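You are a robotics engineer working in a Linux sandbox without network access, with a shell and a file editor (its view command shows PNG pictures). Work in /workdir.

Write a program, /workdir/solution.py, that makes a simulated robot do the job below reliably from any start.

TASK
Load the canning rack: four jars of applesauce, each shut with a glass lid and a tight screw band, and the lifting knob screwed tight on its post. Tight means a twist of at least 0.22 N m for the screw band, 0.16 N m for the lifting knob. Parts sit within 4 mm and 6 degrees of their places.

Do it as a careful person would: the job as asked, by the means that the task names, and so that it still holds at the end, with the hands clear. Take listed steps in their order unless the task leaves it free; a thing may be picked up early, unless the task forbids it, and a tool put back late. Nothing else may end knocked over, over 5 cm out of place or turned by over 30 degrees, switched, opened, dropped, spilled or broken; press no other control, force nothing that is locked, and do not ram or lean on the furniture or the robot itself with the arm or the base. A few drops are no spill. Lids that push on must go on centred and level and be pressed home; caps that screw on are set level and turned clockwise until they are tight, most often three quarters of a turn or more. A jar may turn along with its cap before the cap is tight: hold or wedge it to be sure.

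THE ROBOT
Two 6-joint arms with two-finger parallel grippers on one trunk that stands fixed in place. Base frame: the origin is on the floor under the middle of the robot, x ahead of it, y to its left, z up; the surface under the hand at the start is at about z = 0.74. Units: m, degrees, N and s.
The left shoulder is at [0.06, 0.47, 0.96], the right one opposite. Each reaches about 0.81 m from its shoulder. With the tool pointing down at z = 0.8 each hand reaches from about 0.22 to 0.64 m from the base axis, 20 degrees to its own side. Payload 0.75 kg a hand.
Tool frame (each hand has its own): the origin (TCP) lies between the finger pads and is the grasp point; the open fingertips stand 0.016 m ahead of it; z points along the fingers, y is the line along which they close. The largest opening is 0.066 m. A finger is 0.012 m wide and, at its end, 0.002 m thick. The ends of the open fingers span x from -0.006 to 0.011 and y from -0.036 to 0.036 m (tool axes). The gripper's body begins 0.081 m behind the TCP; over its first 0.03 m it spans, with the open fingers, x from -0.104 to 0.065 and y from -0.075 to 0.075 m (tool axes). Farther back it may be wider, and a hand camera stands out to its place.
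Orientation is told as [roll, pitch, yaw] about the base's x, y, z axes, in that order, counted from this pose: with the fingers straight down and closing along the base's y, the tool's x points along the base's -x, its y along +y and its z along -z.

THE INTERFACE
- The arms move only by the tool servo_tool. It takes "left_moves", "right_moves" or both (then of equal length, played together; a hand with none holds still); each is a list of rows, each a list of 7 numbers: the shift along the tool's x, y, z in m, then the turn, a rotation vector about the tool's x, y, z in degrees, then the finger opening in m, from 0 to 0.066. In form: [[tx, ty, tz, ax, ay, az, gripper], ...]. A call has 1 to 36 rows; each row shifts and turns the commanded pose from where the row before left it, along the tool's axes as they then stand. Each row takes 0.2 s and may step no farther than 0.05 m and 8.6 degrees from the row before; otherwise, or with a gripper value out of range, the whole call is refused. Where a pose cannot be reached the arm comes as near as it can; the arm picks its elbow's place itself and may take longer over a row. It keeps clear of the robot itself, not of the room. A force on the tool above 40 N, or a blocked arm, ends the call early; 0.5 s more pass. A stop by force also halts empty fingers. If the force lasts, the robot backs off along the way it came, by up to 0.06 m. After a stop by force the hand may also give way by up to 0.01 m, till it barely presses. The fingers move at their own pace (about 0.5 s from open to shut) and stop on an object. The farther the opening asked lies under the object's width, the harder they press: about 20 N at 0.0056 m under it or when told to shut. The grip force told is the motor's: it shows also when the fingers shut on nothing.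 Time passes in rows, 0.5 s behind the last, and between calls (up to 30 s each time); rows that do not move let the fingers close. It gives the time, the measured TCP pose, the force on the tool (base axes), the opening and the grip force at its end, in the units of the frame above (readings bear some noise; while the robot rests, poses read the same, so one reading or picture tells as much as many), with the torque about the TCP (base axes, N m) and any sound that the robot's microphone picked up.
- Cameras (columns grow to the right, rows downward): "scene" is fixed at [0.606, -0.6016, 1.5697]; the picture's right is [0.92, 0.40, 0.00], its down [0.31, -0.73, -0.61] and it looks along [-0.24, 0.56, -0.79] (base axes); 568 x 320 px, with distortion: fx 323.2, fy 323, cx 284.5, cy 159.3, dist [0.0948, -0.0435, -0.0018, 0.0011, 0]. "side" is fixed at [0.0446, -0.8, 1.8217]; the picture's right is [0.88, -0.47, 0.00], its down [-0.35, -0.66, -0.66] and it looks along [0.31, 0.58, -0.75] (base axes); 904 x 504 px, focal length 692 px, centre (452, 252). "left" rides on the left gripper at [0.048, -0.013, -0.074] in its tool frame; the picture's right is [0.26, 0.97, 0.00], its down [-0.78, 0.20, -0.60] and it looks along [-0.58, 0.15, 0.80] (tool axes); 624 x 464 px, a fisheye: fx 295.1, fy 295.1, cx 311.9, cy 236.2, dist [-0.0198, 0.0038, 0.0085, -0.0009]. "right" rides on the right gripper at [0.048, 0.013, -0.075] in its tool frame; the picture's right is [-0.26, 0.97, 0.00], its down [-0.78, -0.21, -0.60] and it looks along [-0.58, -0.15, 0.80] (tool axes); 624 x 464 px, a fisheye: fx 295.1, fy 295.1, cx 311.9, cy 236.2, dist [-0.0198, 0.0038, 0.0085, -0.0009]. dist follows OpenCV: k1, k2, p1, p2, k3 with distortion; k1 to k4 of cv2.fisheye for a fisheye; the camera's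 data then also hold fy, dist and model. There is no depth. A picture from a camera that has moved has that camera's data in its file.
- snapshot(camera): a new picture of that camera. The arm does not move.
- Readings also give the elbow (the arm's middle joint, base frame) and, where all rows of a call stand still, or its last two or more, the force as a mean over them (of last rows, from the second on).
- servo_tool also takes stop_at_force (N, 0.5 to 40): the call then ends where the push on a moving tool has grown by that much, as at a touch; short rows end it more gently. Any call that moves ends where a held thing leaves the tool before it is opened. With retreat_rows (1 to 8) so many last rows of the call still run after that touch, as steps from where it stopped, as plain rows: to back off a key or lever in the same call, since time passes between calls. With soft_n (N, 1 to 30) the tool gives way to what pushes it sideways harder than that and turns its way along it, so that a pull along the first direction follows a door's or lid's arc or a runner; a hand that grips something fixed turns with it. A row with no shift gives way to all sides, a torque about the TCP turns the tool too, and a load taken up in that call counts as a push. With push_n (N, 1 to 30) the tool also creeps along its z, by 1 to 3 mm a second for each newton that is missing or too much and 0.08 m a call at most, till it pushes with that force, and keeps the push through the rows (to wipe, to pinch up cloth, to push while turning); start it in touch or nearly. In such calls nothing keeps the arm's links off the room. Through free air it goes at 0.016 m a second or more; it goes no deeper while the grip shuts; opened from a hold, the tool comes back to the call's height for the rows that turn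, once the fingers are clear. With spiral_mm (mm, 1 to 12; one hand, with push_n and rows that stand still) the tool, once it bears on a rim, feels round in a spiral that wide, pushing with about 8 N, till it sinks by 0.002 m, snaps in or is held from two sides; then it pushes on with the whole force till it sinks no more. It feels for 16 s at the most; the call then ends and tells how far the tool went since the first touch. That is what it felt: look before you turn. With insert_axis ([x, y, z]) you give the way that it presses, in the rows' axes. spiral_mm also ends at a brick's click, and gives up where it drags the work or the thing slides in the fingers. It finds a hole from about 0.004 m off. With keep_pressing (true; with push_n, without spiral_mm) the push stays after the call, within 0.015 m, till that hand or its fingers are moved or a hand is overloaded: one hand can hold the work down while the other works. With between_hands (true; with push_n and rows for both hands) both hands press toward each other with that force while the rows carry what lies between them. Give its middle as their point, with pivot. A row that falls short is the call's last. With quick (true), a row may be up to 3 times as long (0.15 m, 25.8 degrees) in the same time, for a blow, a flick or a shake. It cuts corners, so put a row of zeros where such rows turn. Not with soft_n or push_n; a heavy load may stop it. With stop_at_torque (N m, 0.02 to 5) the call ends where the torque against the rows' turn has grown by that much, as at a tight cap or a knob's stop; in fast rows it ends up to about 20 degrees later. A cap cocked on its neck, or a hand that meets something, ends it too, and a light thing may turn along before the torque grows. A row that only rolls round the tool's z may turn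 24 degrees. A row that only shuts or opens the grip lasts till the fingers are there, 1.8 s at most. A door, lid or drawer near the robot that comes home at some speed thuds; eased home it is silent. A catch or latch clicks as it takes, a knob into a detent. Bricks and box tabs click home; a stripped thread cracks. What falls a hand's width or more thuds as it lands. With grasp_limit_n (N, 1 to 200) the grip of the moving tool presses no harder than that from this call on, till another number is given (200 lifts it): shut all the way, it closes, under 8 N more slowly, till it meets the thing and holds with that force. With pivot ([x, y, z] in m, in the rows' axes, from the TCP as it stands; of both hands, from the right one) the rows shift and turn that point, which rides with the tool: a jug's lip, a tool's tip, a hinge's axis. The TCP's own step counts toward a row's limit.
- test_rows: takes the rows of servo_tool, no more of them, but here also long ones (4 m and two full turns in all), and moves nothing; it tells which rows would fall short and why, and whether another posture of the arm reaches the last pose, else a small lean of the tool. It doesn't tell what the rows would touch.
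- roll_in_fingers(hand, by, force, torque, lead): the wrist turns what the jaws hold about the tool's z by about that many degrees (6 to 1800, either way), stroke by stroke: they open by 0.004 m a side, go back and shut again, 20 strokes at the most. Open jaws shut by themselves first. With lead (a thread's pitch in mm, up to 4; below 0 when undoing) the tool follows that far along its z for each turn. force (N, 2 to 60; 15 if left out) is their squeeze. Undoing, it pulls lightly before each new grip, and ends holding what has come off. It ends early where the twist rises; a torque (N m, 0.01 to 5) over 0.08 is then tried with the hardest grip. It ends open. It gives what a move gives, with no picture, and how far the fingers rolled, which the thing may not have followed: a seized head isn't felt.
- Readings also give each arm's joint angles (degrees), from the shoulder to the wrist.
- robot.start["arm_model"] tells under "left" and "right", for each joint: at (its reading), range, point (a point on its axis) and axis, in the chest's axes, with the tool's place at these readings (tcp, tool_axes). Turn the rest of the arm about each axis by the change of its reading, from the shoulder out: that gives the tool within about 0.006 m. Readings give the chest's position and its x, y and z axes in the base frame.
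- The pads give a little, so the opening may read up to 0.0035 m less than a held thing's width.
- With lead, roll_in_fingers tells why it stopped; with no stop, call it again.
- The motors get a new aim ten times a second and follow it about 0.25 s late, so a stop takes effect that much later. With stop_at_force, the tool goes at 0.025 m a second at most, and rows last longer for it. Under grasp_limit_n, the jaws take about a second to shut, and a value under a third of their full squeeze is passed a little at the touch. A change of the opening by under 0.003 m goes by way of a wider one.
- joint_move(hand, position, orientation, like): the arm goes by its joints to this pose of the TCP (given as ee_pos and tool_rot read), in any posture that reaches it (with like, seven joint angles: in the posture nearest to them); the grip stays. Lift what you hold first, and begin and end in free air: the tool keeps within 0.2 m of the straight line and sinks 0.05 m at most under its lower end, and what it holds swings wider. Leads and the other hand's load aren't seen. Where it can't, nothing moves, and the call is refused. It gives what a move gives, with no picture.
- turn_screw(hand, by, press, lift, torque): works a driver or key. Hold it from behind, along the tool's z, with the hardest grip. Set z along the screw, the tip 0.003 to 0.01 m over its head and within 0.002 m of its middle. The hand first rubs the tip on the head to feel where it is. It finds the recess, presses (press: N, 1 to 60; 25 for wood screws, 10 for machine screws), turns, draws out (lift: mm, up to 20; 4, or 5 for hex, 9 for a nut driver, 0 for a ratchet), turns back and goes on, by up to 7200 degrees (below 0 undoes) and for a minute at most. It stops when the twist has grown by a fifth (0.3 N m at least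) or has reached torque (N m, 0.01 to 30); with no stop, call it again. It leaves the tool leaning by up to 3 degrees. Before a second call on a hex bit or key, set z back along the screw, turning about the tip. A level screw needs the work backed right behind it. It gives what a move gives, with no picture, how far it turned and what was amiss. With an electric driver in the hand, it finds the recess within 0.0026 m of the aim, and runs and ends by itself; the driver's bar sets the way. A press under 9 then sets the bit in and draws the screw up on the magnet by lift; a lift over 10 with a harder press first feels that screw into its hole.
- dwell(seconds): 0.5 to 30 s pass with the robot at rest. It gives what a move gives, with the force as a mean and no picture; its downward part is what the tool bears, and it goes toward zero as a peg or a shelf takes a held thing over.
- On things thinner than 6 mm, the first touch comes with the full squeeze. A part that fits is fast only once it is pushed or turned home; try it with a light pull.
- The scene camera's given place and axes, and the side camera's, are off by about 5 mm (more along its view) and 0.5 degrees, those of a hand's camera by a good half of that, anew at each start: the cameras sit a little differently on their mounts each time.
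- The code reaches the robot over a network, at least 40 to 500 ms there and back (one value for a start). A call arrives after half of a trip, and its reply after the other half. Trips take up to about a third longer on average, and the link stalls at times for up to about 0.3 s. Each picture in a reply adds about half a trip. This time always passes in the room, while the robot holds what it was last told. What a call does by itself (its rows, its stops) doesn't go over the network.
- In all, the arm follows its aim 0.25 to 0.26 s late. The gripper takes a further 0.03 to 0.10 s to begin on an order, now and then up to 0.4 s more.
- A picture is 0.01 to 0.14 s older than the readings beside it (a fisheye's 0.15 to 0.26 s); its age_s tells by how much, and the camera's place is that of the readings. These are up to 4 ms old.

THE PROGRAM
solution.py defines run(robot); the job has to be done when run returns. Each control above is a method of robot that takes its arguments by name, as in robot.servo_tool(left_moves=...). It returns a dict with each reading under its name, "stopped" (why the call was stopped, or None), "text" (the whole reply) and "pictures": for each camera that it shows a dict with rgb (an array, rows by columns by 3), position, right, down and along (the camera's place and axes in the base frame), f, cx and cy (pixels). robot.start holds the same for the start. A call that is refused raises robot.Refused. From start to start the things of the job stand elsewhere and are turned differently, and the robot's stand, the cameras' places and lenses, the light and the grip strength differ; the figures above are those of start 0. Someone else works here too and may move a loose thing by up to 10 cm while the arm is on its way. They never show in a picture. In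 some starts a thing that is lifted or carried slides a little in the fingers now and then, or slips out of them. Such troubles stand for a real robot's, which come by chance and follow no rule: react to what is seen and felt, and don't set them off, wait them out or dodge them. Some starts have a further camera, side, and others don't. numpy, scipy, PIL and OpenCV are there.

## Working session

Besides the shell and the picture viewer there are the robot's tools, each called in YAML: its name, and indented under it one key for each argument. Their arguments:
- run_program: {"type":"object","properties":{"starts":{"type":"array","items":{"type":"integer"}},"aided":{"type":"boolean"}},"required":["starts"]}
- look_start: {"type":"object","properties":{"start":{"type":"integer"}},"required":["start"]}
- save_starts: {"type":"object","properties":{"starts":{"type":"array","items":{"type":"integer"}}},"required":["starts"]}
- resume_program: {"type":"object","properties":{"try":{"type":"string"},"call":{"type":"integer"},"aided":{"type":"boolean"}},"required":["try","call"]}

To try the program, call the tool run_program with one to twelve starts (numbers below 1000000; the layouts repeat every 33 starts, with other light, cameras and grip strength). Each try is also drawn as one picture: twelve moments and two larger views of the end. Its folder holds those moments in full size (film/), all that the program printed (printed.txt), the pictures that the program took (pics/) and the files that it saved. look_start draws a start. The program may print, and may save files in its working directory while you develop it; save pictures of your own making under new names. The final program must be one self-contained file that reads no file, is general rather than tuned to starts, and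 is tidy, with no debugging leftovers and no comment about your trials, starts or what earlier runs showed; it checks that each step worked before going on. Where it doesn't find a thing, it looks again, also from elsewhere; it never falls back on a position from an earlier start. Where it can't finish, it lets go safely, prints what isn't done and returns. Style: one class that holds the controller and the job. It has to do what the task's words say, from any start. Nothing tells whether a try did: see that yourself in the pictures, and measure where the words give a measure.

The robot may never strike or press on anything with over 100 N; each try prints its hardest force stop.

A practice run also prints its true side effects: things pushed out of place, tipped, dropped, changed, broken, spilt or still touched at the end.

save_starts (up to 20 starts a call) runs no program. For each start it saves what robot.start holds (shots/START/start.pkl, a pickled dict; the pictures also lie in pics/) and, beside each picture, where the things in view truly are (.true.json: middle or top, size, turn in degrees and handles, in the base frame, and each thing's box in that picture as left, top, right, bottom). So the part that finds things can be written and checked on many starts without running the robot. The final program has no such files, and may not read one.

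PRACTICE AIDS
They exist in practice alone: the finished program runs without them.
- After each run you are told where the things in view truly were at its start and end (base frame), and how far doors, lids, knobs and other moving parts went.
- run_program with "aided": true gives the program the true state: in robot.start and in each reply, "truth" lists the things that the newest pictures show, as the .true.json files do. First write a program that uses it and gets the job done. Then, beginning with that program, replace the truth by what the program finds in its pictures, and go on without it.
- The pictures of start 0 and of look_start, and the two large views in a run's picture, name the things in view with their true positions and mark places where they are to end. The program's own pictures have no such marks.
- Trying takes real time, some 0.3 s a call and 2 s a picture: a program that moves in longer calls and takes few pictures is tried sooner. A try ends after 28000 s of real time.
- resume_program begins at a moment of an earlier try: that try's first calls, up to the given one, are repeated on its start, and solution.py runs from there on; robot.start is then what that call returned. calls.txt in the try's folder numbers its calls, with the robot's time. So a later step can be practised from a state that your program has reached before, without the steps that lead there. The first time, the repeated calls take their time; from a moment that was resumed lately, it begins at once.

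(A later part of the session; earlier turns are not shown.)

```bash
cd /workdir && sed -n 520,963p src/c_job.py
```

```text
    def plan(self, thing, goals, upright=False):
        """The cheapest way for one hand to take a thing to one of these goals with an unchanged tilt, if any."""
        best = None
        for hand in SIDE:
            taking = self.stance_costs(hand, thing.kind, thing.at, thing.axes, [thing])
            taking += self.chance.uniform(0, 0.3, taking.shape) + np.where(upright & (TILTS > 0), np.inf, 0)
            for goal in goals if np.isfinite(taking).any() else ():
                without = [thing, goal.base] if goal.base.kind in JARS or thing.kind == "knob" else [thing]
                putting = self.stance_costs(hand, thing.kind, place_of(goal), np.eye(3), without)
                costs = taking.min(1) + putting.min(1) + goal.cost
                row = costs.argmin()
                if costs[row] < (best.cost if best else np.inf):
                    best = Record(thing=thing, goal=goal, hand=hand, cost=costs[row], tilt=TILTS[row, 0],
                                  take=YAWS[row, taking[row].argmin()], put=YAWS[row, putting[row].argmin()])
        return best

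    def plan_for_any(self, things, goals, upright=False):
        """The cheapest plan for any of these things; failing that, the first leg of a way by another place."""
        plans = [plan for plan in (self.plan(thing, goals, upright) for thing in things) if plan]
        if plans:
            return min(plans, key=lambda plan: plan.cost)
        for thing in things:
            cells, costs = self.spots(thing)
            reach = length((cells - shoulder(nearer_hand(place_of(goals[0]))))[:, :2])
            costs = costs + 10 * length(cells - thing.at) + 100 * np.clip(reach - UPRIGHT_REACH, 0, 1)
            for cell in cells[np.argsort(costs)][:360:3] if self.plan(thing, [on_table(thing.at)]) else ():
                plan = self.plan(thing, [on_table(cell)])
                if plan and self.plan_from(thing, cell, goals[:3], upright):
                    return plan
        self.survey()
        raise RuntimeError(f"no hand can take a {things[0].kind} to its place")

    def plan_from(self, thing, at, goals, upright):
        """The plan that a thing would have if it stood elsewhere."""
        pose, (thing.at, thing.axes) = (thing.at, thing.axes), (at, np.eye(3))
        plan = self.plan(thing, goals, upright)
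        thing.at, thing.axes = pose
        return plan

    def can_screw_at(self, at, without):
        """Whether the right hand can turn a band on a jar here, and the left hand can come to hold the jar."""
        position, tool = grip_pose("shut", at, np.eye(3), np.arange(0, 360, 15), np.zeros(24))
        return (length((at - shoulder("right"))[:2]) < UPRIGHT_REACH + 0.008 and length(at - shoulder("left")) < 0.77
                and length((at - self.rack.at)[:2]) > RACK_RADIUS
                and self.gap(placed(hand_points(OPEN), position, tool), without).min() > 0.005)

    def rack_goal(self):
        """The nearest place for the rack at which a hand can reach its post from straight above."""
        reach = length((self.rack.at - shoulder(nearer_hand(self.rack.at)))[:2])
        if reach < UPRIGHT_REACH + 0.008:
            return self.rack.at
        goals = np.vstack([ring(UPRIGHT_REACH - 0.005, TABLE, shoulder(hand), count=360) for hand in SIDE])
        ways = self.rack.at + np.linspace(0.2, 1, 9)[:, None, None] * (goals - self.rack.at)
        lack = np.clip(RACK_RADIUS + 0.005 - on_map(self.table_room(), ways).min(0), 0, 1)
        return goals[np.argmin(length(goals - self.rack.at) + 20 * lack)]

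    # Handling

    def approach(self, hand, thing, kind, yaw, tilt):
        """Bring the open hand just above a thing; returns the pose in which to hold it as this kind of part."""
        self.use(hand)
        self.set_jaws(hand, jaws_for(kind))
        yaw = yaw + bearing(hand, thing.at)
        if not thing.gauged:
            self.inspect(hand, thing, thing.axes @ pointing(yaw, tilt), AHEAD)
        part = PARTS[kind]
        above = Z * (part.height - part.hold + part.depth + 0.006)
        position, axes = grip_pose(kind, thing.at, thing.axes, yaw, tilt)
        self.travel(hand, position + above + Z * 0.012, axes)
        for _ in range(3):
            self.settle(hand, position + above, axes, 0.001)
            self.look(hand)
            if not self.knows(thing):
                raise RuntimeError(f"the {kind} has been moved")
            aimed, (position, axes) = position, grip_pose(kind, thing.at, thing.axes, yaw, tilt)
            if length((position - aimed)[:2]) < 0.0015:
                break
        if self.gap(placed(hand_points(jaws_for(kind)), position, axes), [thing]) < -0.004:
            raise RuntimeError(f"something stands in the way beside the {kind}")
        return position, axes

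    def take_hold(self, hand, kind, position, axes):
        if self.lower(hand, position, axes) > 0.005:
            raise RuntimeError(f"the fingers do not get down beside the {kind}")
        self.grip(hand, kind)

    def take_along(self, hand, thing):
        """Count a thing as part of the hand."""
        position, axes = self.pose(hand)
        self.forget(thing)
        self.arms[hand].held = Record(kind=thing.kind, at=(thing.at - position) @ axes * [1, 0, 1],
                                      axes=axes.T @ thing.axes, seen=False)

    def let_go(self, hand):
        """Open the hand and draw it up; returns the thing that it held, as it then stands."""
        arm, (position, axes) = self.arms[hand], self.pose(hand)
        held, arm.held = arm.held, None
        self.set_jaws(hand, jaws_for(held.kind) if held else OPEN)
        self.move(hand, position + Z * 0.035, within_reach(hand, position + Z * 0.035, axes), 0.01)
        if held:
            return Record(kind=held.kind, at=position + axes @ held.at, axes=np.eye(3), range=0.2, sightings=2,
                          view=None, gauged=False)

    def sight_goal(self, hand, goal, axes):
        """Measure a goal and the held part in one picture."""
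        held, base = self.arms[hand].held, goal.base
        if base.kind in JARS:
            self.inspect(hand, base, axes, BESIDE)
        else:
            view = self.look_at(hand, place_of(goal) + Z * goal.sink, axes, BESIDE + Z * PARTS[held.kind].hold / 2)
        if not self.holds(hand, held.kind):
            raise RuntimeError(f"the {held.kind} has slipped")
        if base is self.rack and not self.trace_rack(view):
            raise RuntimeError("the rack has been moved")
        if base.kind == "table":
            covered = 1 - shade_round(view, "bare", ring(PARTS[held.kind].radius, TABLE, base.at))
            if self.gap(base.at[None]) < PARTS[held.kind].radius or not self.rack_found and covered.sum() > 8:
                self.ground &= ~discs([(*base.at[:2], 0.02)])
                raise RuntimeError("the place is taken")
        elif not held.seen or lean_of(axes @ held.axes[:, 2]) > 20:
            raise RuntimeError(f"the {held.kind} sits askew in the fingers")

    def put_down(self, hand, goal, yaw, tilt):
        """Lower the held part into its goal, and try again close by while it does not sink in."""
        held, base = self.arms[hand].held, goal.base
        axes = pointing(yaw + bearing(hand, place_of(goal)), tilt)
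        for tries, aside in enumerate(SEARCH, 1):
            self.sight_goal(hand, goal, axes)
            over = place_of(goal) + aside + Z * (goal.sink + 0.004)
            level = leaning(axes @ held.axes[:, 2]).T @ axes
            posed = within_reach(hand, over + Z * 0.012 - level @ held.at, level)
            above = over - posed @ held.at
            self.travel(hand, above + Z * 0.012, posed)
            self.settle(hand, above, posed, 0.003 if base.kind == "table" else 0.0008)
            short = self.lower(hand, above - Z * (goal.sink + 0.005), posed)
            # A band that rides high on a cocked lid works that flat as it is turned.
            sunk = short < goal.slack * (2 if held.kind == "band" and tries == len(SEARCH) else 1)
            if sunk and (held.kind != "knob" or base is not self.rack or self.catches(hand)):
                return
            self.move(hand, above + Z * 0.004, posed)
        raise RuntimeError(f"the {held.kind} does not go into its place")

    def carry_out(self, plan):
        """Pick a thing up, put it down at its goal and see that it is there."""
        hand, thing, base = plan.hand, plan.thing, plan.goal.base
        if thing.kind == "lid" and not thing.gauged:
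            return self.gauge(hand, thing)
        if base is self.rack:
            self.inspect_rack(hand)
        pose = self.approach(hand, thing, thing.kind, plan.take, plan.tilt)
        thing.gauged = False
        self.take_hold(hand, thing.kind, *pose)
        self.take_along(hand, thing)
        self.put_down(hand, plan.goal, plan.put, plan.tilt)
        axes, thing = self.pose(hand)[1], self.let_go(hand)
        if base.kind in JARS:
            thing, base.kind = base, "lidded" if thing.kind == "lid" else "banded"
        elif base is self.rack and thing.kind == "knob":
            self.knob_on = True
            return
        else:
            self.things.append(thing)
        self.inspect(hand, thing, axes, AHEAD)

    def set_aside(self, thing, wanted):
        """Move a thing to a free place outside the wanted ones, away from the rack's way and the right hand's work."""
        cells, costs = self.spots(thing)
        in_way = distance_to_line(cells, self.rack.at, self.rack_goal()) < RACK_RADIUS + 0.045
        in_work = (length((cells - shoulder("right"))[:, :2]) < UPRIGHT_REACH + 0.07) & (cells[:, 1] > -0.2)
        costs = costs + 10 * length(cells - thing.at) + 5 * in_way + 2 * in_work + 100 * wanted(cells)
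        order = np.argsort(costs)[:120:2]
        self.carry_out(self.plan_for_any([thing], [on_table(cells[i], costs[i]) for i in order if costs[i] < 100]))

    # Screwing

    def rewind(self, hand, kind, position):
        """Let go of a cap, turn the wrist back and take hold again."""
        self.set_jaws(hand, jaws_for(kind))
        self.roll(hand, -WRIST_RANGE - self.joints(hand)[5])
        self.move(hand, position, self.upright(hand))
        self.grip(hand, kind)

    def catches(self, hand):
        """Give the held knob a part of a turn; tells whether it then withstands a light pull."""
        self.roll(hand, 120, 16)
        position, axes = self.pose(hand)
        self.move(hand, position + Z * 0.014, axes, 0.004)
        if self.pose(hand)[0][2] > position[2] + 0.008 and self.reading[hand + "_contact_force"][2] > -5:
            self.roll(hand, -120)
            return False
        self.move(hand, position, axes, 0.004)
        return True

    def tighten(self, hand, kind, step, strokes):
        """Turn a cap clockwise, stroke by stroke, until it resists with plenty of twist or all the fingers give."""
        position, (enough, plenty) = self.pose(hand)[0], TWISTS[kind]
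        for _ in range(strokes):
            felt = peak = 0
            while self.joints(hand)[5] < WRIST_RANGE - 5 and self.holds(hand, kind):
                if felt < 0.1:
                    self.roll(hand, WRIST_RANGE - self.joints(hand)[5], step, stop_at_torque=0.13)
                self.roll(hand, 3)
                felt = self.reading[hand + "_wrist_torque"][2]
                if felt > plenty or peak > max(enough, felt):
                    self.roll(hand, -6)
                    return
                peak = max(peak, felt)
            self.rewind(hand, kind, position)
        raise RuntimeError("the thread does not get tight")

    def side_pose(self, jar):
        """The lowest clear pose in which the left hand can hold a jar from the side, above where it stands."""
        for height, yaw in product(np.arange(0.08, 0.24, 0.01), (0, -10, 10, -20, 20, -30)):
            position, axes = jar.at + Z * height, pointing(bearing("left", jar.at) + yaw, 90)
            way = position - np.outer(np.linspace(0, STANDOFF, 7), axes[:, 2])
            points = placed(hand_points(OPEN), way, axes)
            if (points[..., 2].min() > TABLE + 0.025 and self.gap(points, [jar]).min() > 0.015
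                    and inverse("left", way[-1], axes, -1)[4] > -100):
                break
        return position, axes

    def screw_band(self, jar):
        """Start a band on the table, then lift the jar by it and tighten it against the left hand."""
        self.rewind_above("right", "shut", *self.approach("right", jar, "shut", 0, 0))
        self.roll("right", 2 * WRIST_RANGE, 20)
        self.rewind("right", "shut", self.pose("right")[0] - Z * 0.002)
        self.roll("right", 40, 20)
        position = self.pose("right")[0]
        hold, side = self.side_pose(jar)
        standby = hold - STANDOFF * side[:, 2]
        self.hoist = Record(low=position, top=position + Z * (hold[2] - SIDE_HOLD - TABLE), side=side,
                            standby=standby, aloft=np.append(standby[:2], 1.0) - 0.03 * side[:, 2])
        self.swing("left", self.hoist.aloft, side, -1)
        self.travel("left", standby, side)
        self.move("right", self.hoist.top, self.upright("right"), 0.012)
        self.hold_from_side(self.pose("right")[0] - position + jar.at, side)
        self.tighten("right", "shut", 5, 4)
        jar.kind, jar.at[2] = "shut", TABLE
        self.end_hoist()
        self.inspect("right", jar, pointing(bearing("right", jar.at)), AHEAD)

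    def end_hoist(self):
        """Set the hanging jar back on the table, and take both hands away from it."""
        hoist = self.hoist
        if self.arms["left"].opening == 0:
            if self.width("left") > 0.04 and not self.holds("right", "shut", 0.0015):
                self.rewind("right", "shut", hoist.top - Z * 0.003)
            self.set_jaws("left", OPEN)
        if self.joints("left")[4] < 0:
            self.move("left", hoist.standby, hoist.side)
        if self.holds("right", "shut", 0.008):
            self.lower("right", hoist.low - Z * 0.003, self.upright("right"))
        self.let_go("right")
        self.roll("right", -self.joints("right")[5])
        if self.joints("left")[4] < 0:
            self.travel("left", hoist.aloft, hoist.side)
        self.park("left")
        self.hoist = None

    def rewind_above(self, hand, kind, position, axes):
        """Turn the open hand back to the start of its range, go down and take hold of a cap."""
        self.roll(hand, -WRIST_RANGE - self.joints(hand)[5])
        self.take_hold(hand, kind, position, axes @ about(Z, -WRIST_RANGE - self.posture(hand, position, axes)[5]))

    def hold_from_side(self, at, side):
        """Find the jar that hangs in the right hand, and grip its body with the left one."""
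        fit = trace([self.view_of(self.snapshot("left"))], [SHUT_JAR], at, np.eye(3),
                    (0.004, 0.004, 0.002), 2, pivot=0.07, reaches=(20, 12, 8, 5, 3))
        if fit.score < 0.3:
            raise RuntimeError("the jar has not come up with its band")
        hold = fit.at + SIDE_HOLD * fit.axes[:, 2]
        self.settle("left", hold - 0.05 * side[:, 2], side, 0.0012, -0.012 * side[:, 2])
        self.move("left", hold, side, 0.008)
        if length(self.pose("left")[0] - hold) > 0.008:
            raise RuntimeError("the left hand does not get round the jar")
        self.grip("left", "jar", 0.008)

    def screw_knob(self, hand):
        self.inspect_rack(hand)
        self.set_jaws(hand, jaws_for("knob"))
        position, axes = grip_pose("knob", self.rack.at + Z * 0.108, np.eye(3), bearing(hand, self.rack.at), 0)
        self.travel(hand, position + Z * 0.04, axes)
        self.settle(hand, position + Z * 0.028, axes, 0.0007)
        self.knob_on = False
        self.rewind_above(hand, "knob", position, axes)
        self.knob_on = True
        self.tighten(hand, "knob", 16, 12)
        self.knob_tight = True
        self.let_go(hand)
        self.roll(hand, -self.joints(hand)[5])

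    # The job

    def shut_next_jar(self, jars):
        """Take the jar that is furthest along one step further."""
        stage = max(JARS.index(jar.kind) for jar in jars)
        jars = [jar for jar in jars if jar.kind == JARS[stage]]
        ready = [jar for jar in jars if self.can_screw_at(jar.at, [jar])]
        if not ready:
            self.bring_to_work(min(jars, key=lambda jar: length(jar.at - shoulder("right"))))
        elif ready[0].kind == "banded":
            self.screw_band(ready[0])
        else:
            kind, sink, slack = ("lid", 0.0055, 0.003) if ready[0].kind == "jar" else ("band", 0.013, 0.004)
            self.carry_out(self.plan_for_any(self.needed(kind), [seat(ready[0], Z * 0.0625, sink, slack)]))

    def bring_to_work(self, jar):
        """Bring a jar to where its band can be screwed on, or clear such a place."""
        others = [thing for thing in self.things if thing is not jar and not self.in_rack(thing)]
        for movable in [[], *([other] for other in others), others]:
            cells, costs = self.spots(jar, movable)
            reach = length((cells - shoulder("right"))[:, :2])
            costs = costs + 20 * length(cells - shoulder("left")) + 40 * np.clip(reach - 0.53, 0, 1)
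            order = [i for i in np.argsort(costs) if reach[i] < UPRIGHT_REACH and costs[i] < 19][:30]
            goals = [on_table(cells[i], costs[i]) for i in order if self.can_screw_at(cells[i], [jar, *movable])]
            if goals and not movable:
                return self.carry_out(self.plan_for_any([jar], goals))
            if goals:
                at = goals[0].base.at
                blocker = min(movable, key=lambda thing: length(thing.at - at))
                return self.set_aside(blocker, lambda cells: length(cells - at) < 0.11)
        raise RuntimeError("there is no room to work")

    def empty_wells(self):
        """The empty wells as goals; those far from the arms are to be filled first."""
        wells = [seat(self.rack, well + Z * PLATE, WELL_RIM - PLATE + 0.003, 0.009) for well in WELLS]
        for well in wells:
            well.cost = -150 * length(place_of(well) - shoulder(nearer_hand(place_of(well))))
        return [well for well in wells if all(length(jar.at - place_of(well)) > 0.02 for jar in self.known(*JARS))]

    def drag_rack(self, goal):
        """Clear the rack's way, then pull it by its post to where the knob can be screwed on."""
        for thing in self.things:
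            way = RACK_RADIUS + PARTS[thing.kind].radius + 0.008
            if not self.in_rack(thing) and distance_to_line(thing.at, self.rack.at, goal) < way:
                return self.set_aside(thing, lambda cells: distance_to_line(cells, self.rack.at, goal) < way + 0.012)
        hand = nearer_hand(goal)
        self.inspect_rack(hand)
        self.set_jaws(hand, 0.04)
        post = self.rack.at + Z * 0.106
        axes = within_reach(hand, post + Z * 0.04, pointing(bearing(hand, post)))
        self.travel(hand, post + Z * 0.045, axes)
        self.settle(hand, post + Z * 0.035, axes, 0.002)
        self.lower(hand, post, axes)
        self.set_jaws(hand, 0)
        if not 0.004 < self.width(hand) < 0.02:
            raise RuntimeError("the hand has missed the post")
        start = self.pose(hand)[0]
        self.move(hand, post + goal - self.rack.at, axes, 0.008)
        self.shift_rack(self.rack.at + self.pose(hand)[0] - start, self.rack.axes)
        self.set_jaws(hand, 0.04)
        self.move(hand, self.pose(hand)[0] + Z * 0.04, axes)
        self.inspect_rack(hand)

    def needed(self, *kinds):
        """The loose things of these kinds; if none is known, the table is looked over again."""
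        things = ([thing for thing in self.known(*kinds) if not self.in_rack(thing)]
                  or [thing for thing in self.things if thing.kind in kinds and not self.in_rack(thing)])
        if not things:
            self.survey()
            raise RuntimeError(f"no {kinds[0]} was in sight")
        return things

    def loaded(self):
        return [jar for jar in self.known("shut") if self.rack and self.in_rack(jar)]

    def step(self):
        """Do the next thing that the job needs."""
        if not self.rack_found:
            return self.survey()
        loose = self.needed(*JARS) if len(self.loaded()) < 4 else []
        shut = [jar for jar in loose if jar.kind == "shut"]
        unshut = [jar for jar in self.known(*JARS) if jar.kind != "shut"]
        plans = [plan for plan in (self.plan(jar, self.empty_wells()) for jar in shut) if plan]
        in_work = [jar for jar in shut if self.can_screw_at(jar.at, [jar])]
        goal = self.rack_goal()
        if plans:
            self.carry_out(min(plans, key=lambda plan: plan.cost))
        elif unshut and in_work:
            self.set_aside(in_work[0], lambda cells: length((cells - shoulder("right"))[:, :2]) < UPRIGHT_REACH + 0.05)
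        elif unshut:
            self.shut_next_jar(unshut)
        elif goal is not self.rack.at:
            self.drag_rack(goal)
        elif shut:
            self.carry_out(self.plan_for_any(shut, self.empty_wells()))
        elif not self.knob_on:
            self.carry_out(self.plan_for_any(self.needed("knob"), [seat(self.rack, Z * 0.111, 0.006, 0.006)], True))
        else:
            self.screw_knob(nearer_hand(self.rack.at))

    def recover(self):
        """Set down what the hands still hold, and draw them back."""
        if self.hoist:
            self.end_hoist()
        for hand, arm in self.arms.items():
            if arm.held and self.width(hand) < 0.02:
                arm.held = None
            if arm.held:
                self.put_down(hand, *self.refuge(hand))
                self.things.append(self.let_go(hand))
            elif not arm.parked:
                self.let_go(hand)
                self.roll(hand, -self.joints(hand)[5])

    def refuge(self, hand):
        """A free place nearby for the held part, and the stance in which it stands there."""
        held = self.arms[hand].held
        row = np.argmin(abs(TILTS[:, 0] - np.degrees(np.arcsin(-held.axes[0, 2]))))
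        cells, costs = self.spots(held)
        costs = costs + 20 * length(cells - self.pose(hand)[0]) + self.chance.uniform(0, 1, len(costs))
        for limit, cell in product((6, np.inf), cells[np.argsort(costs)]):
            stances = self.stance_costs(hand, held.kind, cell, np.eye(3), [])[row]
            if stances.min() < limit:
                return on_table(cell), YAWS[row, stances.argmin()], TILTS[row, 0]
        raise RuntimeError(f"there is no room to set the {held.kind} down")

    def missing(self):
        """What is not done, in words."""
        count = 4 - len(self.loaded())
        return [f"{count} jars are not shut and loaded"] * (count > 0) + ["the knob is not tight"] * (not self.knob_tight)

    def run(self):
        failures, troubled = [], False
        for _ in range(100):
            try:
                if troubled:
                    self.recover()
                    troubled = False
                if self.missing() and len(failures) <= MAX_FAILURES:
                    self.step()
                    continue
                for hand in SIDE:
                    self.park(hand)
                break
            except (RuntimeError, self.robot.Refused) as trouble:
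                failures.append(trouble)
                troubled = True
        if self.missing():
            print("Not done:", "; ".join(self.missing()), *(f"({trouble})" for trouble in failures[-1:]))


def run(robot):
    CanningJob(robot).run()
```

```bash
cd /workdir && cat src/b_vision.py && cat dev.py && cat build.sh
```

```text
def ring(radius, z, at=(0, 0), lobes=0.0, count=64):
    angle = np.arange(count) * 2 * np.pi / count
    radius = radius + lobes * np.cos(8 * angle)
    return np.stack([at[0] + radius * np.cos(angle), at[1] + radius * np.sin(angle), np.full(count, z)], -1)


def hull(shade, sign, *rings, rim=None):
    """The outline round some rings, inside which a shade of the picture is higher (1), lower (-1) or either (0).

    A ring at the bottom of a recess is bounded, on the camera's side, by the recess's rim.
    """
    return Record(points=np.vstack(rings), shade=shade, sign=sign, closed=True, rim=rim)


def lid_outlines(z):
    return [hull("red", -1, ring(0.01894, z + 0.0067)), hull("red", 0, ring(0.0241, z + 0.0046), ring(0.0231, z + 0.0132))]


def finger_outlines(opening):
    corners = np.array([[13.86, 10.8, -10], [9.58, -1.01, 13.16], [0.18, -1.28, 12.57], [-12.8, 2.21, -25]]) / 1000
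    return [Record(points=(corners + Y * opening / 2) * [1, side, 1], shade="dark", sign=-side, closed=False,
                   rim=None) for side in (1, -1)]


# How a round feature looks from above: rings (shade, from, to, weight) that find it in a picture, circles
# (shade, radius, least, most) whose shades confirm it, and the share of its outline that has to fit.
SAUCE = Record(score=0.5,
               rings=[("orange", 0, 0.017, 0.5), ("sauce", 0, 0.017, 0.5), ("sauce", 0.022, 0.028, -0.7)],
               circles=[("orange", 0.005, 0.3, 1), ("orange", 0.013, 0.5, 1), ("sauce", 0.012, 0.2, 1)])
GASKET = Record(score=0.7,
                rings=[("red", 0.0195, 0.0235, 1.5), ("red", 0, 0.016, -1.5), ("orange", 0, 0.022, -1)],
                circles=[("red", 0.008, -0.7, 0.15), ("red", 0.0165, -0.7, 0.2), ("orange", 0.0212, 0, 0.3),
                         ("dark", 0.01, 0, 0.6)])
BRASS = Record(score=0.75,
               rings=[("orange", 0.021, 0.026, 1), ("orange", 0, 0.012, -0.6), ("orange", 0.032, 0.037, -0.4)],
               circles=[("orange", 0.0235, 0.7, 1)])
BLACK = Record(score=0.76,
               rings=[("dark", 0, 0.014, 1), ("dark", 0.022, 0.028, -1)],
               circles=[("dark", 0.005, 0.4, 1), ("dark", 0.012, 0.4, 1), ("orange", 0.019, 0, 0.3)])

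FILLING = ring(0.0236, 0.004), ring(0.025, 0.01), ring(0.025, 0.0496)
BAND = np.vstack([ring(0.02774, -0.0005), ring(0.02774, 0.0176), ring(0.0267, 0.021)])
BAND_HOLE = hull("orange", -1, ring(0.0198, 0.079))
SHUT_JAR = hull("orange", 1, *FILLING, BAND + Z * 0.06)

# The parts, with heights counted from each one's foot. A jar is "lidded" once it bears a lid, "banded" once it
# bears a band too and "shut" once that is tight. mark: the height of its round feature; shape: its outlines;
# hold: where the pads take it; depth: how far below that the fingertips may go; width: what the grip then reads.
PARTS = {
    "jar": Record(radius=0.028, height=0.068, mark=0.058, hold=0.040, depth=0.012, width=0.055, look=SAUCE,
                  shape=[hull("orange", 1, ring(0.0223, 0.0533), rim=ring(0.0223, 0.0627)),
                         hull("orange", 1, *FILLING, ring(0.0201, 0.058))]),
    "lidded": Record(radius=0.028, height=0.0755, mark=0.0692, hold=0.040, depth=0.012, width=0.055, look=GASKET,
                     shape=lid_outlines(0.0625)),
    "banded": Record(radius=0.0285, height=0.0795, mark=0.0795, hold=0.040, depth=0.012, width=0.055, look=BRASS,
                     shape=[BAND_HOLE]),
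    "shut": Record(radius=0.0285, height=0.0795, mark=0.0795, hold=0.070, depth=0.011, width=0.055, look=BRASS,
                   shape=[BAND_HOLE, SHUT_JAR]),
    "lid": Record(radius=0.024, height=0.013, mark=0.0067, hold=0.010, depth=0.008, width=0.047, look=GASKET,
                  shape=lid_outlines(0)),
    "band": Record(radius=0.0285, height=0.021, mark=0.021, hold=0.012, depth=0.009, width=0.055, look=BRASS,
                   shape=[hull("orange", 1, BAND)]),
    "knob": Record(radius=0.018, height=0.034, mark=0.03, hold=0.028, depth=0.012, width=0.034, look=BLACK,
                   shape=[hull("dark", 1, ring(0.0106, 0.0023), *(ring(0.0166, z, lobes=0.0013) for z in (0.0225, 0.0337)))]),
}
JARS = ("jar", "lidded", "banded", "shut")
LOOSE = ("jar", "lid", "band", "knob")

RACK_RADIUS, PLATE, WELL_RIM, POST_TOP = 0.104, 0.005, 0.023, 0.117
WELLS = about(Z, np.arange(4) * 90) @ [0.0467, 0.0467, 0]
HOLES = np.vstack([WELLS, *(about(Z, np.arange(4) * 90) @ [r, 0, 0] for r in (0.040, 0.075))])
RACK_SHAPE = [hull("grey", 1, ring(0.1035, 0, count=128), ring(0.1035, PLATE, count=128)),
              *(hull("grey", -1, ring(0.005, PLATE / 2, at, count=16)) for at in HOLES)]

# The map of the table top.
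CELL = 0.0025
CELLS = np.stack(np.meshgrid(np.arange(0.15, 0.9, CELL), np.arange(-0.6, 0.6, CELL), [TABLE], indexing="ij"), -1)[:, :, 0]


def colours(rgb):
    """Red and blue against green, and green itself, all as logarithms."""
    log = np.log(cv2.GaussianBlur(np.asarray(rgb, np.float32), (0, 0), 0.8) + 6)
    return log[..., 0] - log[..., 1], log[..., 2] - log[..., 1], log[..., 1]


def table_colour(rgbs):
    """The commonest greenish colour in these pictures."""
    red, blue, light = (np.ravel(layer) for layer in zip(*map(colours, rgbs)))
    green = (light > np.log(55)) & (light < np.log(245)) & (red + blue < -0.1) & (red < 0.15)
    counts, reds, blues = np.histogram2d(red[green], blue[green], bins=80, range=((-0.55, 0.25), (-0.55, 0.25)))
    i, j = np.unravel_index(cv2.GaussianBlur(counts, (0, 0), 2).argmax(), counts.shape)
    green &= np.hypot(red - reds[i] - 0.005, blue - blues[j] - 0.005) < 0.05
    return [np.median(layer[green]) for layer in (red, blue, light)]


def shades(rgb, table):
    """Maps of how each pixel differs from the table top."""
    red, blue, light = (layer - level for layer, level in zip(colours(rgb), table))
    for _ in range(2):
        bare = (np.hypot(red + blue, 0.5 * (red - blue)) < 0.1) & (light > -1.0)
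        if bare.sum() > 5000:
            red, blue, light = (layer - np.median(layer[bare]) for layer in (red, blue, light))
    return dict(orange=np.clip((red - blue - 0.15) / 0.55, 0, 1), red=np.clip(red / 0.25, -1, 1),
                sauce=np.clip(0.25 - (red + blue) / 0.35, 0, 1), grey=np.clip((red + blue) / 0.25, 0, 1),
                dark=np.clip((-light - 0.35) / 0.75, 0, 1), bare=bare.astype(np.float32),
                pale=(bare | ((light > -0.15) & (red + blue > 0) & (abs(red - blue) < 0.3))).astype(np.float32))


def project(view, points):
    """Pixels of points in a fisheye picture."""
    ray = (points - view.eye) @ view.axes
    aside = length(ray[..., :2]) + 1e-12
    angle = np.arctan2(aside, ray[..., 2])
    scale = angle * np.polyval([*view.dist[::-1], 1], angle**2) / aside
    return ray[..., :2] * scale[..., None] * view.focal + view.centre


def sample(image, pixels):
    return map_coordinates(image, [pixels[..., 1], pixels[..., 0]], order=1)


def hide(view, points):
    """Mark what lies inside the outline round these points as hidden."""
    outline = cv2.convexHull(project(view, points).round().astype(np.int32))
    cv2.fillPoly(view.clear, [outline], 0)


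def hide_fingers(view, opening):
    """Mark the fingers as hidden in a view that is given in the tool frame."""
    for finger in finger_outlines(opening):
        corners = project(view, finger.points)
        outer, inner = 9 * corners[0] - 8 * corners[1], 9 * corners[3] - 8 * corners[2]
        outline = [np.vstack([outer, corners, inner, [outer[0], inner[1]]]).round().astype(np.int32)]
        cv2.fillPoly(view.clear, outline, 0)
        cv2.polylines(view.clear, outline, True, 0, 9)


def envelope(thing, margin=0.0):
    part = PARTS[thing.kind]
    rings = [ring(part.radius + margin, z, count=16) for z in (0, part.height)]
    return placed(np.vstack(rings), thing.at, thing.axes)


def from_above(view, height, *images):
    """Images of a view, redrawn on the table's map as if all they show lay at this height."""
    coarse = project(view, CELLS[1::3, 1::3] + Z * height).astype(np.float32)
    pixels = cv2.resize(coarse, (0, 0), fx=3, fy=3)
    return [cv2.remap(image, pixels, None, cv2.INTER_LINEAR) for image in images]


def ring_mean(image, inner, outer):
    size = int(outer / CELL)
    radius = np.hypot(*np.mgrid[-size:size + 1, -size:size + 1]) * CELL
    kernel = ((radius >= inner) & (radius <= outer)).astype(np.float32)
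    return cv2.filter2D(image, -1, kernel / kernel.sum(), borderType=cv2.BORDER_CONSTANT)


def on_map(image, points):
    return sample(image.astype(np.float32), (points - CELLS[0, 0])[..., 1::-1] / CELL)


def find_edges(view, outline, at, axes, reach):
    """Points along an outline, with the normal, the offset and the strength of the nearest edge."""
    points = outline.points @ axes.T + at
    if outline.rim is not None:
        near = (outline.points * [1, 1, 0]) @ axes.T @ (view.eye - at) > 0
        points[near] = outline.rim[near] @ axes.T + at
    pixels = project(view, points)
    if outline.closed:
        order = cv2.convexHull(pixels.astype(np.float32), returnPoints=False)[:, 0]
        order = np.append(order, order[0])
        points, pixels = points[order], pixels[order]
    run = np.append(0, np.cumsum(length(np.diff(pixels, axis=0))))
    count = int(np.clip(run[-1] / 4, 10, 90))
    where = np.interp((np.arange(count) + 0.5) / count * run[-1], run, np.arange(len(run)))
    chord = np.diff(points, axis=0)[where.astype(int)]
    points = points[where.astype(int)] + chord * (where % 1)[:, None]
    pixels = project(view, points)
    normal = unit(project(view, points + 1e-4 * unit(chord)) - pixels)[:, ::-1] * [1, -1]

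    steps = np.arange(-reach - 1, reach + 1.1, 0.5)
    lines = pixels[:, None] + steps[:, None] * normal[:, None]
    profile = sample(view.shades[outline.shade], lines)
    drop = (profile[:, :-4] - profile[:, 4:]) * (sample(view.clear, lines[:, 2:-2]) > 0.99)
    drop = outline.sign * drop if outline.sign else abs(drop)
    steps = steps[2:-2]
    best = np.argmax(drop * np.exp(-0.5 * (steps / reach) ** 2), 1)
    top = drop[np.arange(count), best]
    peak = np.clip(drop - top[:, None] / 2, 0, None) * (abs(steps - steps[best, None]) <= 2.5) + 1e-9
    seen = sample(view.clear, pixels) > 0.99
    slope = np.stack([((project(view, points + 1e-5 * axis) - pixels) * normal).sum(1) for axis in (X, Y, Z)], 1)
    return points, slope * 1e5, peak @ steps / peak.sum(1), np.clip((top - 0.06) / 0.14, 0, 1) * seen, seen


def trace(views, shape, at, axes, shift, tilt, spin=1e-3, pivot=0.0, reaches=(6, 4, 3, 3)):
    """Fit a shape's pose to the edges in some views, from a guess that is off by about so much (m, degrees).

    It turns about the point at the height pivot. The score is the share of the outline in view that fits.
    """
    spread = np.append(np.broadcast_to(shift, 3), np.radians([tilt, tilt, spin]))
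    change, middle, posed, foot = np.zeros(6), at + pivot * axes[:, 2], axes, at
    for reach in reaches:
        edges = [find_edges(view, outline, foot, posed, reach) for view in views for outline in shape]
        points, slope, offset, strength, seen = map(np.concatenate, zip(*edges))
        slope = np.hstack([slope, np.cross(points - middle - change[:3], slope)])
        step = np.zeros(6)
        for tolerance in (1, 0.5, 0.3, 0.25):
            weight = strength / (1 + ((offset - slope @ step) / (tolerance * reach)) ** 2) ** 2 * 4 / reach**2
            step = np.linalg.solve(slope.T @ (slope * weight[:, None]) + np.diag(spread**-2),
                                   slope.T @ (weight * offset) - change / spread**2)
        change = change + step
        posed = turn(np.degrees(change[3:])) @ axes
        foot = middle + change[:3] - pivot * posed[:, 2]
    fitting = strength * (abs(offset - slope @ step) < 1 + 0.0005 * length(slope[:, :3]))
    return Record(at=foot, axes=posed, score=fitting.sum() / max(seen.sum(), 1), seen=seen.mean())


def trace_part(view, kind, at, axes, shift, tilt, wide=()):
    part = PARTS[kind]
    spins, spin = ((0, 15, 30), 12) if kind == "knob" else ((0,), 1e-3)
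    # A lid's outer outline is lost from afar, and a jar's from straight above.
    lost = part.look is GASKET and length(view.eye - at) > 0.25 or kind == "jar" and lean_of(view.eye - at) < 12
    shape = part.shape[:1] if lost else part.shape
    fits = [trace([view], shape, at, axes @ about(Z, angle), shift, tilt, spin, part.mark, (*wide, 8, 5, 3, 3))
            for angle in spins]
    return max(fits, key=lambda fit: fit.score)


def trace_lid(views, lid):
    """The pose of a lid, which may lie aslant on the edge of its board, from views from different sides."""
    part = PARTS["lid"]
    mark = np.append((lid.at + part.mark * lid.axes[:, 2])[:2], TABLE + 0.012)
    fits = [trace(views, part.shape, mark - part.mark * axes[:, 2], axes, 0.004, 10, pivot=part.mark,
                  reaches=(10, 6, 4, 3, 3)) for axes in (np.eye(3), *turn(ring(22, 0, count=6)))]
    return max(fits, key=lambda fit: fit.score)


def shade_round(view, shade, points):
    """The shade at those of these points that nothing in the hand hides."""
    pixels = project(view, points)
    return sample(view.shades[shade], pixels[sample(view.clear, pixels) > 0.99])


def looks_like(view, kind, fit):
    """Whether a fit is good and shows the part's own shades, and for a jar the sauce behind its near wall."""
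    part = PARTS[kind]
    checks = [(shade, ring(radius, part.mark) @ fit.axes.T, *limits) for shade, radius, *limits in part.look.circles]
    if kind in JARS and lean_of(view.eye - fit.at - Z * part.mark) > 25:
        wall = 0.025 * unit((view.eye - fit.at) * [1, 1, 0])
        checks.append(("orange", wall + np.outer(np.linspace(0.025, 0.04, 6), Z), 0.15, 1))
    for shade, points, least, most in checks:
        values = shade_round(view, shade, fit.at + points)
        if ((values >= least) & (values <= most)).sum() < 0.75 * len(values):
            return False
    return fit.score > part.look.score and fit.seen > 0.7


def detect(view, slack=0.0, kinds=("jar", "lidded", "banded", "lid", "band", "knob")):
    """The parts that stand on the table, on the lid board or in the rack; slack allows for a poor calibration."""
    found = []
    for kind in kinds:
        part = PARTS[kind]
        names = {name for name, *_ in part.look.rings}
        clear, *layers = from_above(view, part.mark + 0.003, view.clear, *(view.shades[name] for name in names))
        layers = dict(zip(names, layers))
        match = sum(weight * ring_mean(layers[name], inner, outer) for name, inner, outer, weight in part.look.rings)
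        match *= (unit(view.eye - CELLS - Z * part.mark)[..., 2] > 0.5) & (ring_mean(clear, 0, 0.022) > 0.7)
        raised = 0.009 if kind in ("lid", "banded") else 0.0
        tilt = 15 if part.look is GASKET else 1 + 100 * slack
        for cell in CELLS[(match == cv2.dilate(match, np.ones((15, 15)))) & (match > 0.4)]:
            fit = trace_part(view, kind, cell + Z * raised / 2, np.eye(3), (0.01, 0.01, 0.001 + slack + raised / 3), tilt / 3)
            mark = fit.at + fit.axes[:, 2] * part.mark
            ray, height = mark - view.eye, mark[2] - part.mark - TABLE
            excess = height - np.clip(height, 0, raised)
            if fit.score < 0.2 or abs(excess) > 0.004 + 0.03 * length(ray) + slack:
                continue
            shift = 0.005, 0.005, 0.0005 + slack + raised / 9
            fit = trace_part(view, kind, fit.at - ray * excess / ray[2], fit.axes, shift, tilt)
            around = shade_round(view, "bare", ring(0.052, TABLE, fit.at))
            if looks_like(view, kind, fit) and (kind == "banded" or around.sum() > 0.2 * len(around)):
                mark = fit.at + fit.axes[:, 2] * part.mark
                axes = leaning(fit.axes[:, 2]) if kind == "lid" else np.eye(3)
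                found.append(Record(kind=kind, at=mark - axes[:, 2] * part.mark, axes=axes, range=length(ray),
                                    view=view, sightings=1, gauged=False))
    return found


def discs(circles):
    """A map of the cells within any of these circles (x, y, radius)."""
    inside = np.zeros(CELLS.shape[:2], np.uint8)
    for x, y, radius, *_ in circles:
        row, column, size = np.round(16 * np.append((x, y) - CELLS[0, 0, :2], radius) / CELL).astype(int).tolist()
        cv2.circle(inside, (column, row), size, 1, -1, shift=4)
    return inside > 0


def find_obstacles(views, ground, explained):
    """Upright cylinders (x, y, radius, top) that hold the things on the table which are no part of the job."""
    wide = ring_mean(np.float32(ground), 0, 0.012) > 0.9
    unexplained = np.maximum.accumulate(wide) & ~explained
    table = cv2.morphologyEx(np.uint8(wide), cv2.MORPH_CLOSE, np.ones((35, 35)))
    tops = np.zeros(ground.shape, np.float32)
    floors = [cv2.erode(view.shades["pale"], np.ones((4, 4))) * view.clear for view in views]
    # A place is solid if no picture shows the table through it, though several ought to.
    for height in np.arange(0.025, 0.15, 0.015):
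        looks = through = 0
        for view, floor in zip(views, floors):
            clear, pale = from_above(view, height, view.clear, floor)
            behind = view.eye + (CELLS - view.eye) / (1 - height / (view.eye[2] - TABLE))
            looks, through = looks + clear * on_map(table, behind), through + pale
        solid = ring_mean(np.float32((looks > 1.5) & (through < 0.5)), 0, 0.006) > 0.95
        tops[solid & unexplained] = height + 0.01
    # A broad patch is taken for a sheet that leans back from its front edge.
    covered = np.uint8(unexplained & (ring_mean(np.float32(ground), 0, 0.012) < 0.6))
    sheets = cv2.morphologyEx(covered, cv2.MORPH_OPEN, np.ones((37, 37)))
    slopes = np.minimum(sheets * np.cumsum(sheets, 0) * 1.5 * CELL + sheets * 0.015, 0.22)
    solids = []
    for heights, step, radius in ((tops * (sheets == 0), 3, 0.012), (slopes, 8, 0.018)):
        cells, heights = CELLS[::step, ::step], heights[::step, ::step]
        solids += [(x, y, radius, z + top) for (x, y, z), top in zip(cells[heights > 0], heights[heights > 0])]
    return solids


def find_rack(views):
    """The rack's pose: the round patch that hides the table, turned so that its holes fit."""
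    layers = np.array([from_above(view, PLATE / 2, view.clear, view.shades["bare"] * view.clear) for view in views])
    looks, bare = layers.sum(0)
    bare = (bare + 0.0005) / (looks + 0.001)
    match = ring_mean(bare, 0.108, 0.122) - 1.5 * ring_mean(bare, 0.05, 0.1)
    middle = CELLS.reshape(-1, 3)[match.argmax()]
    shifts = np.stack(np.meshgrid(*[np.arange(-4, 5) * CELL] * 2, [0]), -1).reshape(-1, 3)
    yaws = np.arange(-45, 45, 2)
    holes = HOLES @ about(Z, yaws).swapaxes(1, 2) + middle + shifts[:, None, None]
    match = on_map(ring_mean(bare, 0, 0.004) - ring_mean(bare, 0.007, 0.011), holes).sum(2)
    shift, yaw = np.unravel_index(match.argmax(), match.shape)
    return trace(views, RACK_SHAPE, middle + shifts[shift], about(Z, yaws[yaw]), (0.005, 0.005, 0.001), 0.1, 4)


def calibrate(sightings):
    """Both arms' errors: those with which the sightings of each part agree best."""
    places, records = [], []
    for found in sorted(sightings, key=lambda found: found.range):
        view, mark = found.view, found.at + found.axes[:, 2] * PARTS[found.kind].mark
        same = [i for i, (kind, at) in enumerate(places) if kind == found.kind and length((at - mark)[:2]) < 0.04]
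        if not same:
            places.append((found.kind, np.append(mark[:2], TABLE + PARTS[found.kind].mark)))
        position, axes = view.tool
        records.append((view.hand, view.q, (view.eye - position) @ axes, (mark - position) @ axes,
                        same[0] if same else len(places) - 1))
    hands, qs, eyes, features, numbers = map(np.array, zip(*records))
    kinds, places = map(np.array, zip(*places))
    size = len(ERROR_MEAN)

    def split(values):
        errors = {hand: ERROR_MEAN + ERROR_MODES @ values[i * size:(i + 1) * size] for i, hand in enumerate(SIDE)}
        return errors, values[2 * size:].reshape(-1, 3)

    def residuals(values):
        errors, shifts = split(values)
        result = [values[:2 * size], shifts[:, 2] / np.where(kinds == "lid", 5, 0.4)]
        for hand, error in errors.items():
            own = hands == hand
            position, axes = true_pose(hand, qs[own], error)
            expected = (places + shifts / 1000)[numbers[own]] - position
            miss = np.einsum("ni,nij->nj", expected, axes @ turn([*error[9:], 0])) - features[own]
            ray = features[own] - eyes[own]
            along = unit(ray) * (miss * unit(ray)).sum(1)[:, None]
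            miss = (miss - 0.85 * along) / (0.0002 + 0.002 * length(ray))[:, None]
            result.append(miss / (1 + (length(miss)[:, None] / outlier) ** 2) ** 0.35)
        return np.concatenate([np.ravel(part) for part in result])

    values = np.zeros(2 * size + places.size)
    for outlier in (20, 2):
        values = least_squares(residuals, values, max_nfev=15).x
    return split(values)[0]



# ---- development wrapper (not part of the final program)
import pickle, traceback, time as _time
np.set_printoptions(precision=4, suppress=True, linewidth=220)
_NM = {'jar': 'preserving jar', 'lidded': 'preserving jar', 'banded': 'preserving jar', 'shut': 'preserving jar', 'lid': 'glass lid', 'band': 'screw band', 'knob': 'lifting knob', 'rack': 'canning rack'}

EXPERIMENT = None; MAX_FAILURES = 4


def run(robot):
    log = []; out = open('ev.txt', 'w'); st = Record(n=0, truth=[], depth=0, pics=0, t=0)
    def say(*a): print('%4d %5.0f' % (st.n, st.t), ' ' * st.depth, *a, file=out, flush=True)
    class Proxy:
        start = robot.start; Refused = robot.Refused
        def __getattr__(s, name):
            def f(**k):
                r = getattr(robot, name)(**k); st.n += 1; st.t = r.get('time', st.t)
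                if r.get('truth'): st.truth = r['truth']
                if name != 'snapshot':
                    if r.get('stopped'): say('STOP', r['stopped'][:110])
                    for l in r['text'].split('\n'):
                        if 'out of reach' in l or 'sound' in l.lower() or 'fell short' in l: say('TEXT', l[:170])
                    log.append(dict(kind=name, n=st.n, args=k, r={a: b for a, b in r.items() if a not in ('pictures', 'truth')}))
                return r
            return f
    job = CanningJob(Proxy())
    def tr(kind, at, axes):
        h = POST_TOP if kind == 'rack' else .068 if kind in JARS else PARTS[kind].height
        c = at + axes[:, 2] * h / 2; T = [t for t in st.truth if t['name'] == _NM[kind]]
        if not T: return ''
        t = min(T, key=lambda t: length(t['centre'] - c)); return 'err%s tilt%s' % (np.round((c - t['centre']) * 1000, 1), t['tilt'])
    def fmt(a):
        if isinstance(a, Record):
            if hasattr(a, 'thing'): return 'PLAN %s %s->%s %s t%d y%d/%d c%.1f' % (a.hand, fmt(a.thing), a.goal.base.kind, place_of(a.goal).round(3), a.tilt, a.take, a.put, a.cost)
            if hasattr(a, 'kind'): return '%s%s' % (a.kind, a.at.round(3))
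            return '.'
        if isinstance(a, np.ndarray): return str(a.round(4)) if a.size < 4 else '.'
        return str(a) if isinstance(a, (str, int, float)) else '.'
    def wrapm(name, after=None, before=True):
        f = getattr(job, name)
        def g(*a, **k):
            if before: say(name, *map(fmt, a)); st.depth += 1
            try:
                r = f(*a, **k)
                if after: after(r, *a)
                return r
            except RuntimeError as e:
                if name in ('step', 'recover'): say('TROUBLE', e)
                raise
            finally:
                if before: st.depth -= 1
        setattr(job, name, g)
    for n in ('carry_out', 'screw_band', 'screw_knob', 'drag_rack', 'recover', 'set_aside', 'end_hoist'): wrapm(n)
    wrapm('step', before=False)
    def a_survey(r):
        say('errors', *[(h, a.error.round(1)) for h, a in job.arms.items()]); say('obstacles', len(job.obstacles), 'rack', job.rack.at)
        say(*['%s%s#%d' % (t.kind, t.at.round(3), t.sightings) for t in job.things])
        pickle.dump((job.ground, job.obstacles, [(t.kind, t.at) for t in job.things], job.rack), open('map%d.pkl' % st.n, 'wb'))
    wrapm('survey', a_survey)
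    def a_snap(shot, hand):
        arm = job.arms[hand]; st.pics += 1; shot.n = st.n
        log.append(dict(kind='snap', n=st.n, hand=hand, q=shot.q, opening=shot.opening, truth=st.truth, held=arm.held and dict(vars(arm.held)),
                        things=[(t.kind, t.at.copy(), t.axes) for t in job.things], rack=job.rack and (job.rack.at, job.rack.axes), other=job.pose('right' if hand == 'left' else 'left'),
                        png=cv2.imencode('.png', shot.rgb)[1]))
    wrapm('snapshot', a_snap, False)
    def a_look(view, hand):
        held = job.arms[hand].held
        if held: say('inhand', held.kind, held.seen, (held.at * 1000).round(1), 'lean%.1f' % lean_of((view.tool[1] @ held.axes)[:, 2]), tr(held.kind, view.tool[0] + view.tool[1] @ held.at, view.tool[1] @ held.axes))
    wrapm('look', a_look, False)
    wrapm('inspect', lambda r, h, t, *a: say('seen', fmt(t), tr(t.kind, t.at, t.axes)), False)
    wrapm('trace_rack', lambda r, v: say('rack', r, job.rack.at, '%.1f' % turn_of(job.rack.axes)[2], tr('rack', job.rack.at, job.rack.axes)), False)
    wrapm('gauge', lambda r, h, t: say('gauged', fmt(t), 'lean%.1f' % lean_of(t.axes[:, 2]), tr('lid', t.at, t.axes)), False)
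    wrapm('catches', lambda r, h: say('catches', r, [(e['r'][h + '_ee_pos'][2], e['r'][h + '_contact_force'][2]) for e in log[-3:]]), False)
    def a_side(r, at, side):
        T = [t for t in st.truth if t['name'] == _NM['jar']]; t = min(T, key=lambda t: length(t['centre'] - at)) if T else None
        say('side', (job.pose('left')[0]).round(4), 'jar', t and t['centre'], 'F', job.reading['left_contact_force'], job.reading['right_contact_force'])
    wrapm('hold_from_side', a_side, False)
    def a_settle(r, h, p, *a): say('settle', h[0], ((job.pose(h)[0] - p) * 1000).round(1))
    wrapm('settle', a_settle, False)
    wrapm('lower', lambda r, h, p, *a: say('lower', h[0], ((job.pose(h)[0] - p) * 1000).round(1), 'F', job.reading[h + '_contact_force']), False)
    wrapm('set_jaws', lambda r, h, o, *a: o or say('grip', h[0], job.width(h), job.reading[h + '_finger_force']), False)
    wrapm('roll', lambda r, h, a, *b: a > 0 and say('roll', h[0], int(a), 'q6 %d' % job.joints(h)[5], 'T', job.reading[h + '_wrist_torque'][2], 'z%.4f' % job.pose(h)[0][2], 'F', job.reading[h + '_contact_force'], job.width(h), r), False)
    try:
        EXPERIMENT(job, say) if EXPERIMENT else job.run()
        say('END', job.missing())
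        print('END', job.missing(), 'calls', st.n, 'pics', st.pics, 't', st.t)
    except Exception:
        say(traceback.format_exc()); print(traceback.format_exc()[-600:])
    finally:
        pickle.dump(dict(log=log, arms={h: dict(error=a.error, camera=a.camera, table=getattr(a, 'table', None)) for h, a in job.arms.items()}), open('log.pkl', 'wb'))
cd /workdir; cat src/a_geom.py src/b_vision.py src/c_job.py > sol.py
if [ "$1" = final ]; then cp sol.py solution.py; else cat sol.py dev.py > solution.py; fi
python -c "import solution" && wc -l solution.py
```

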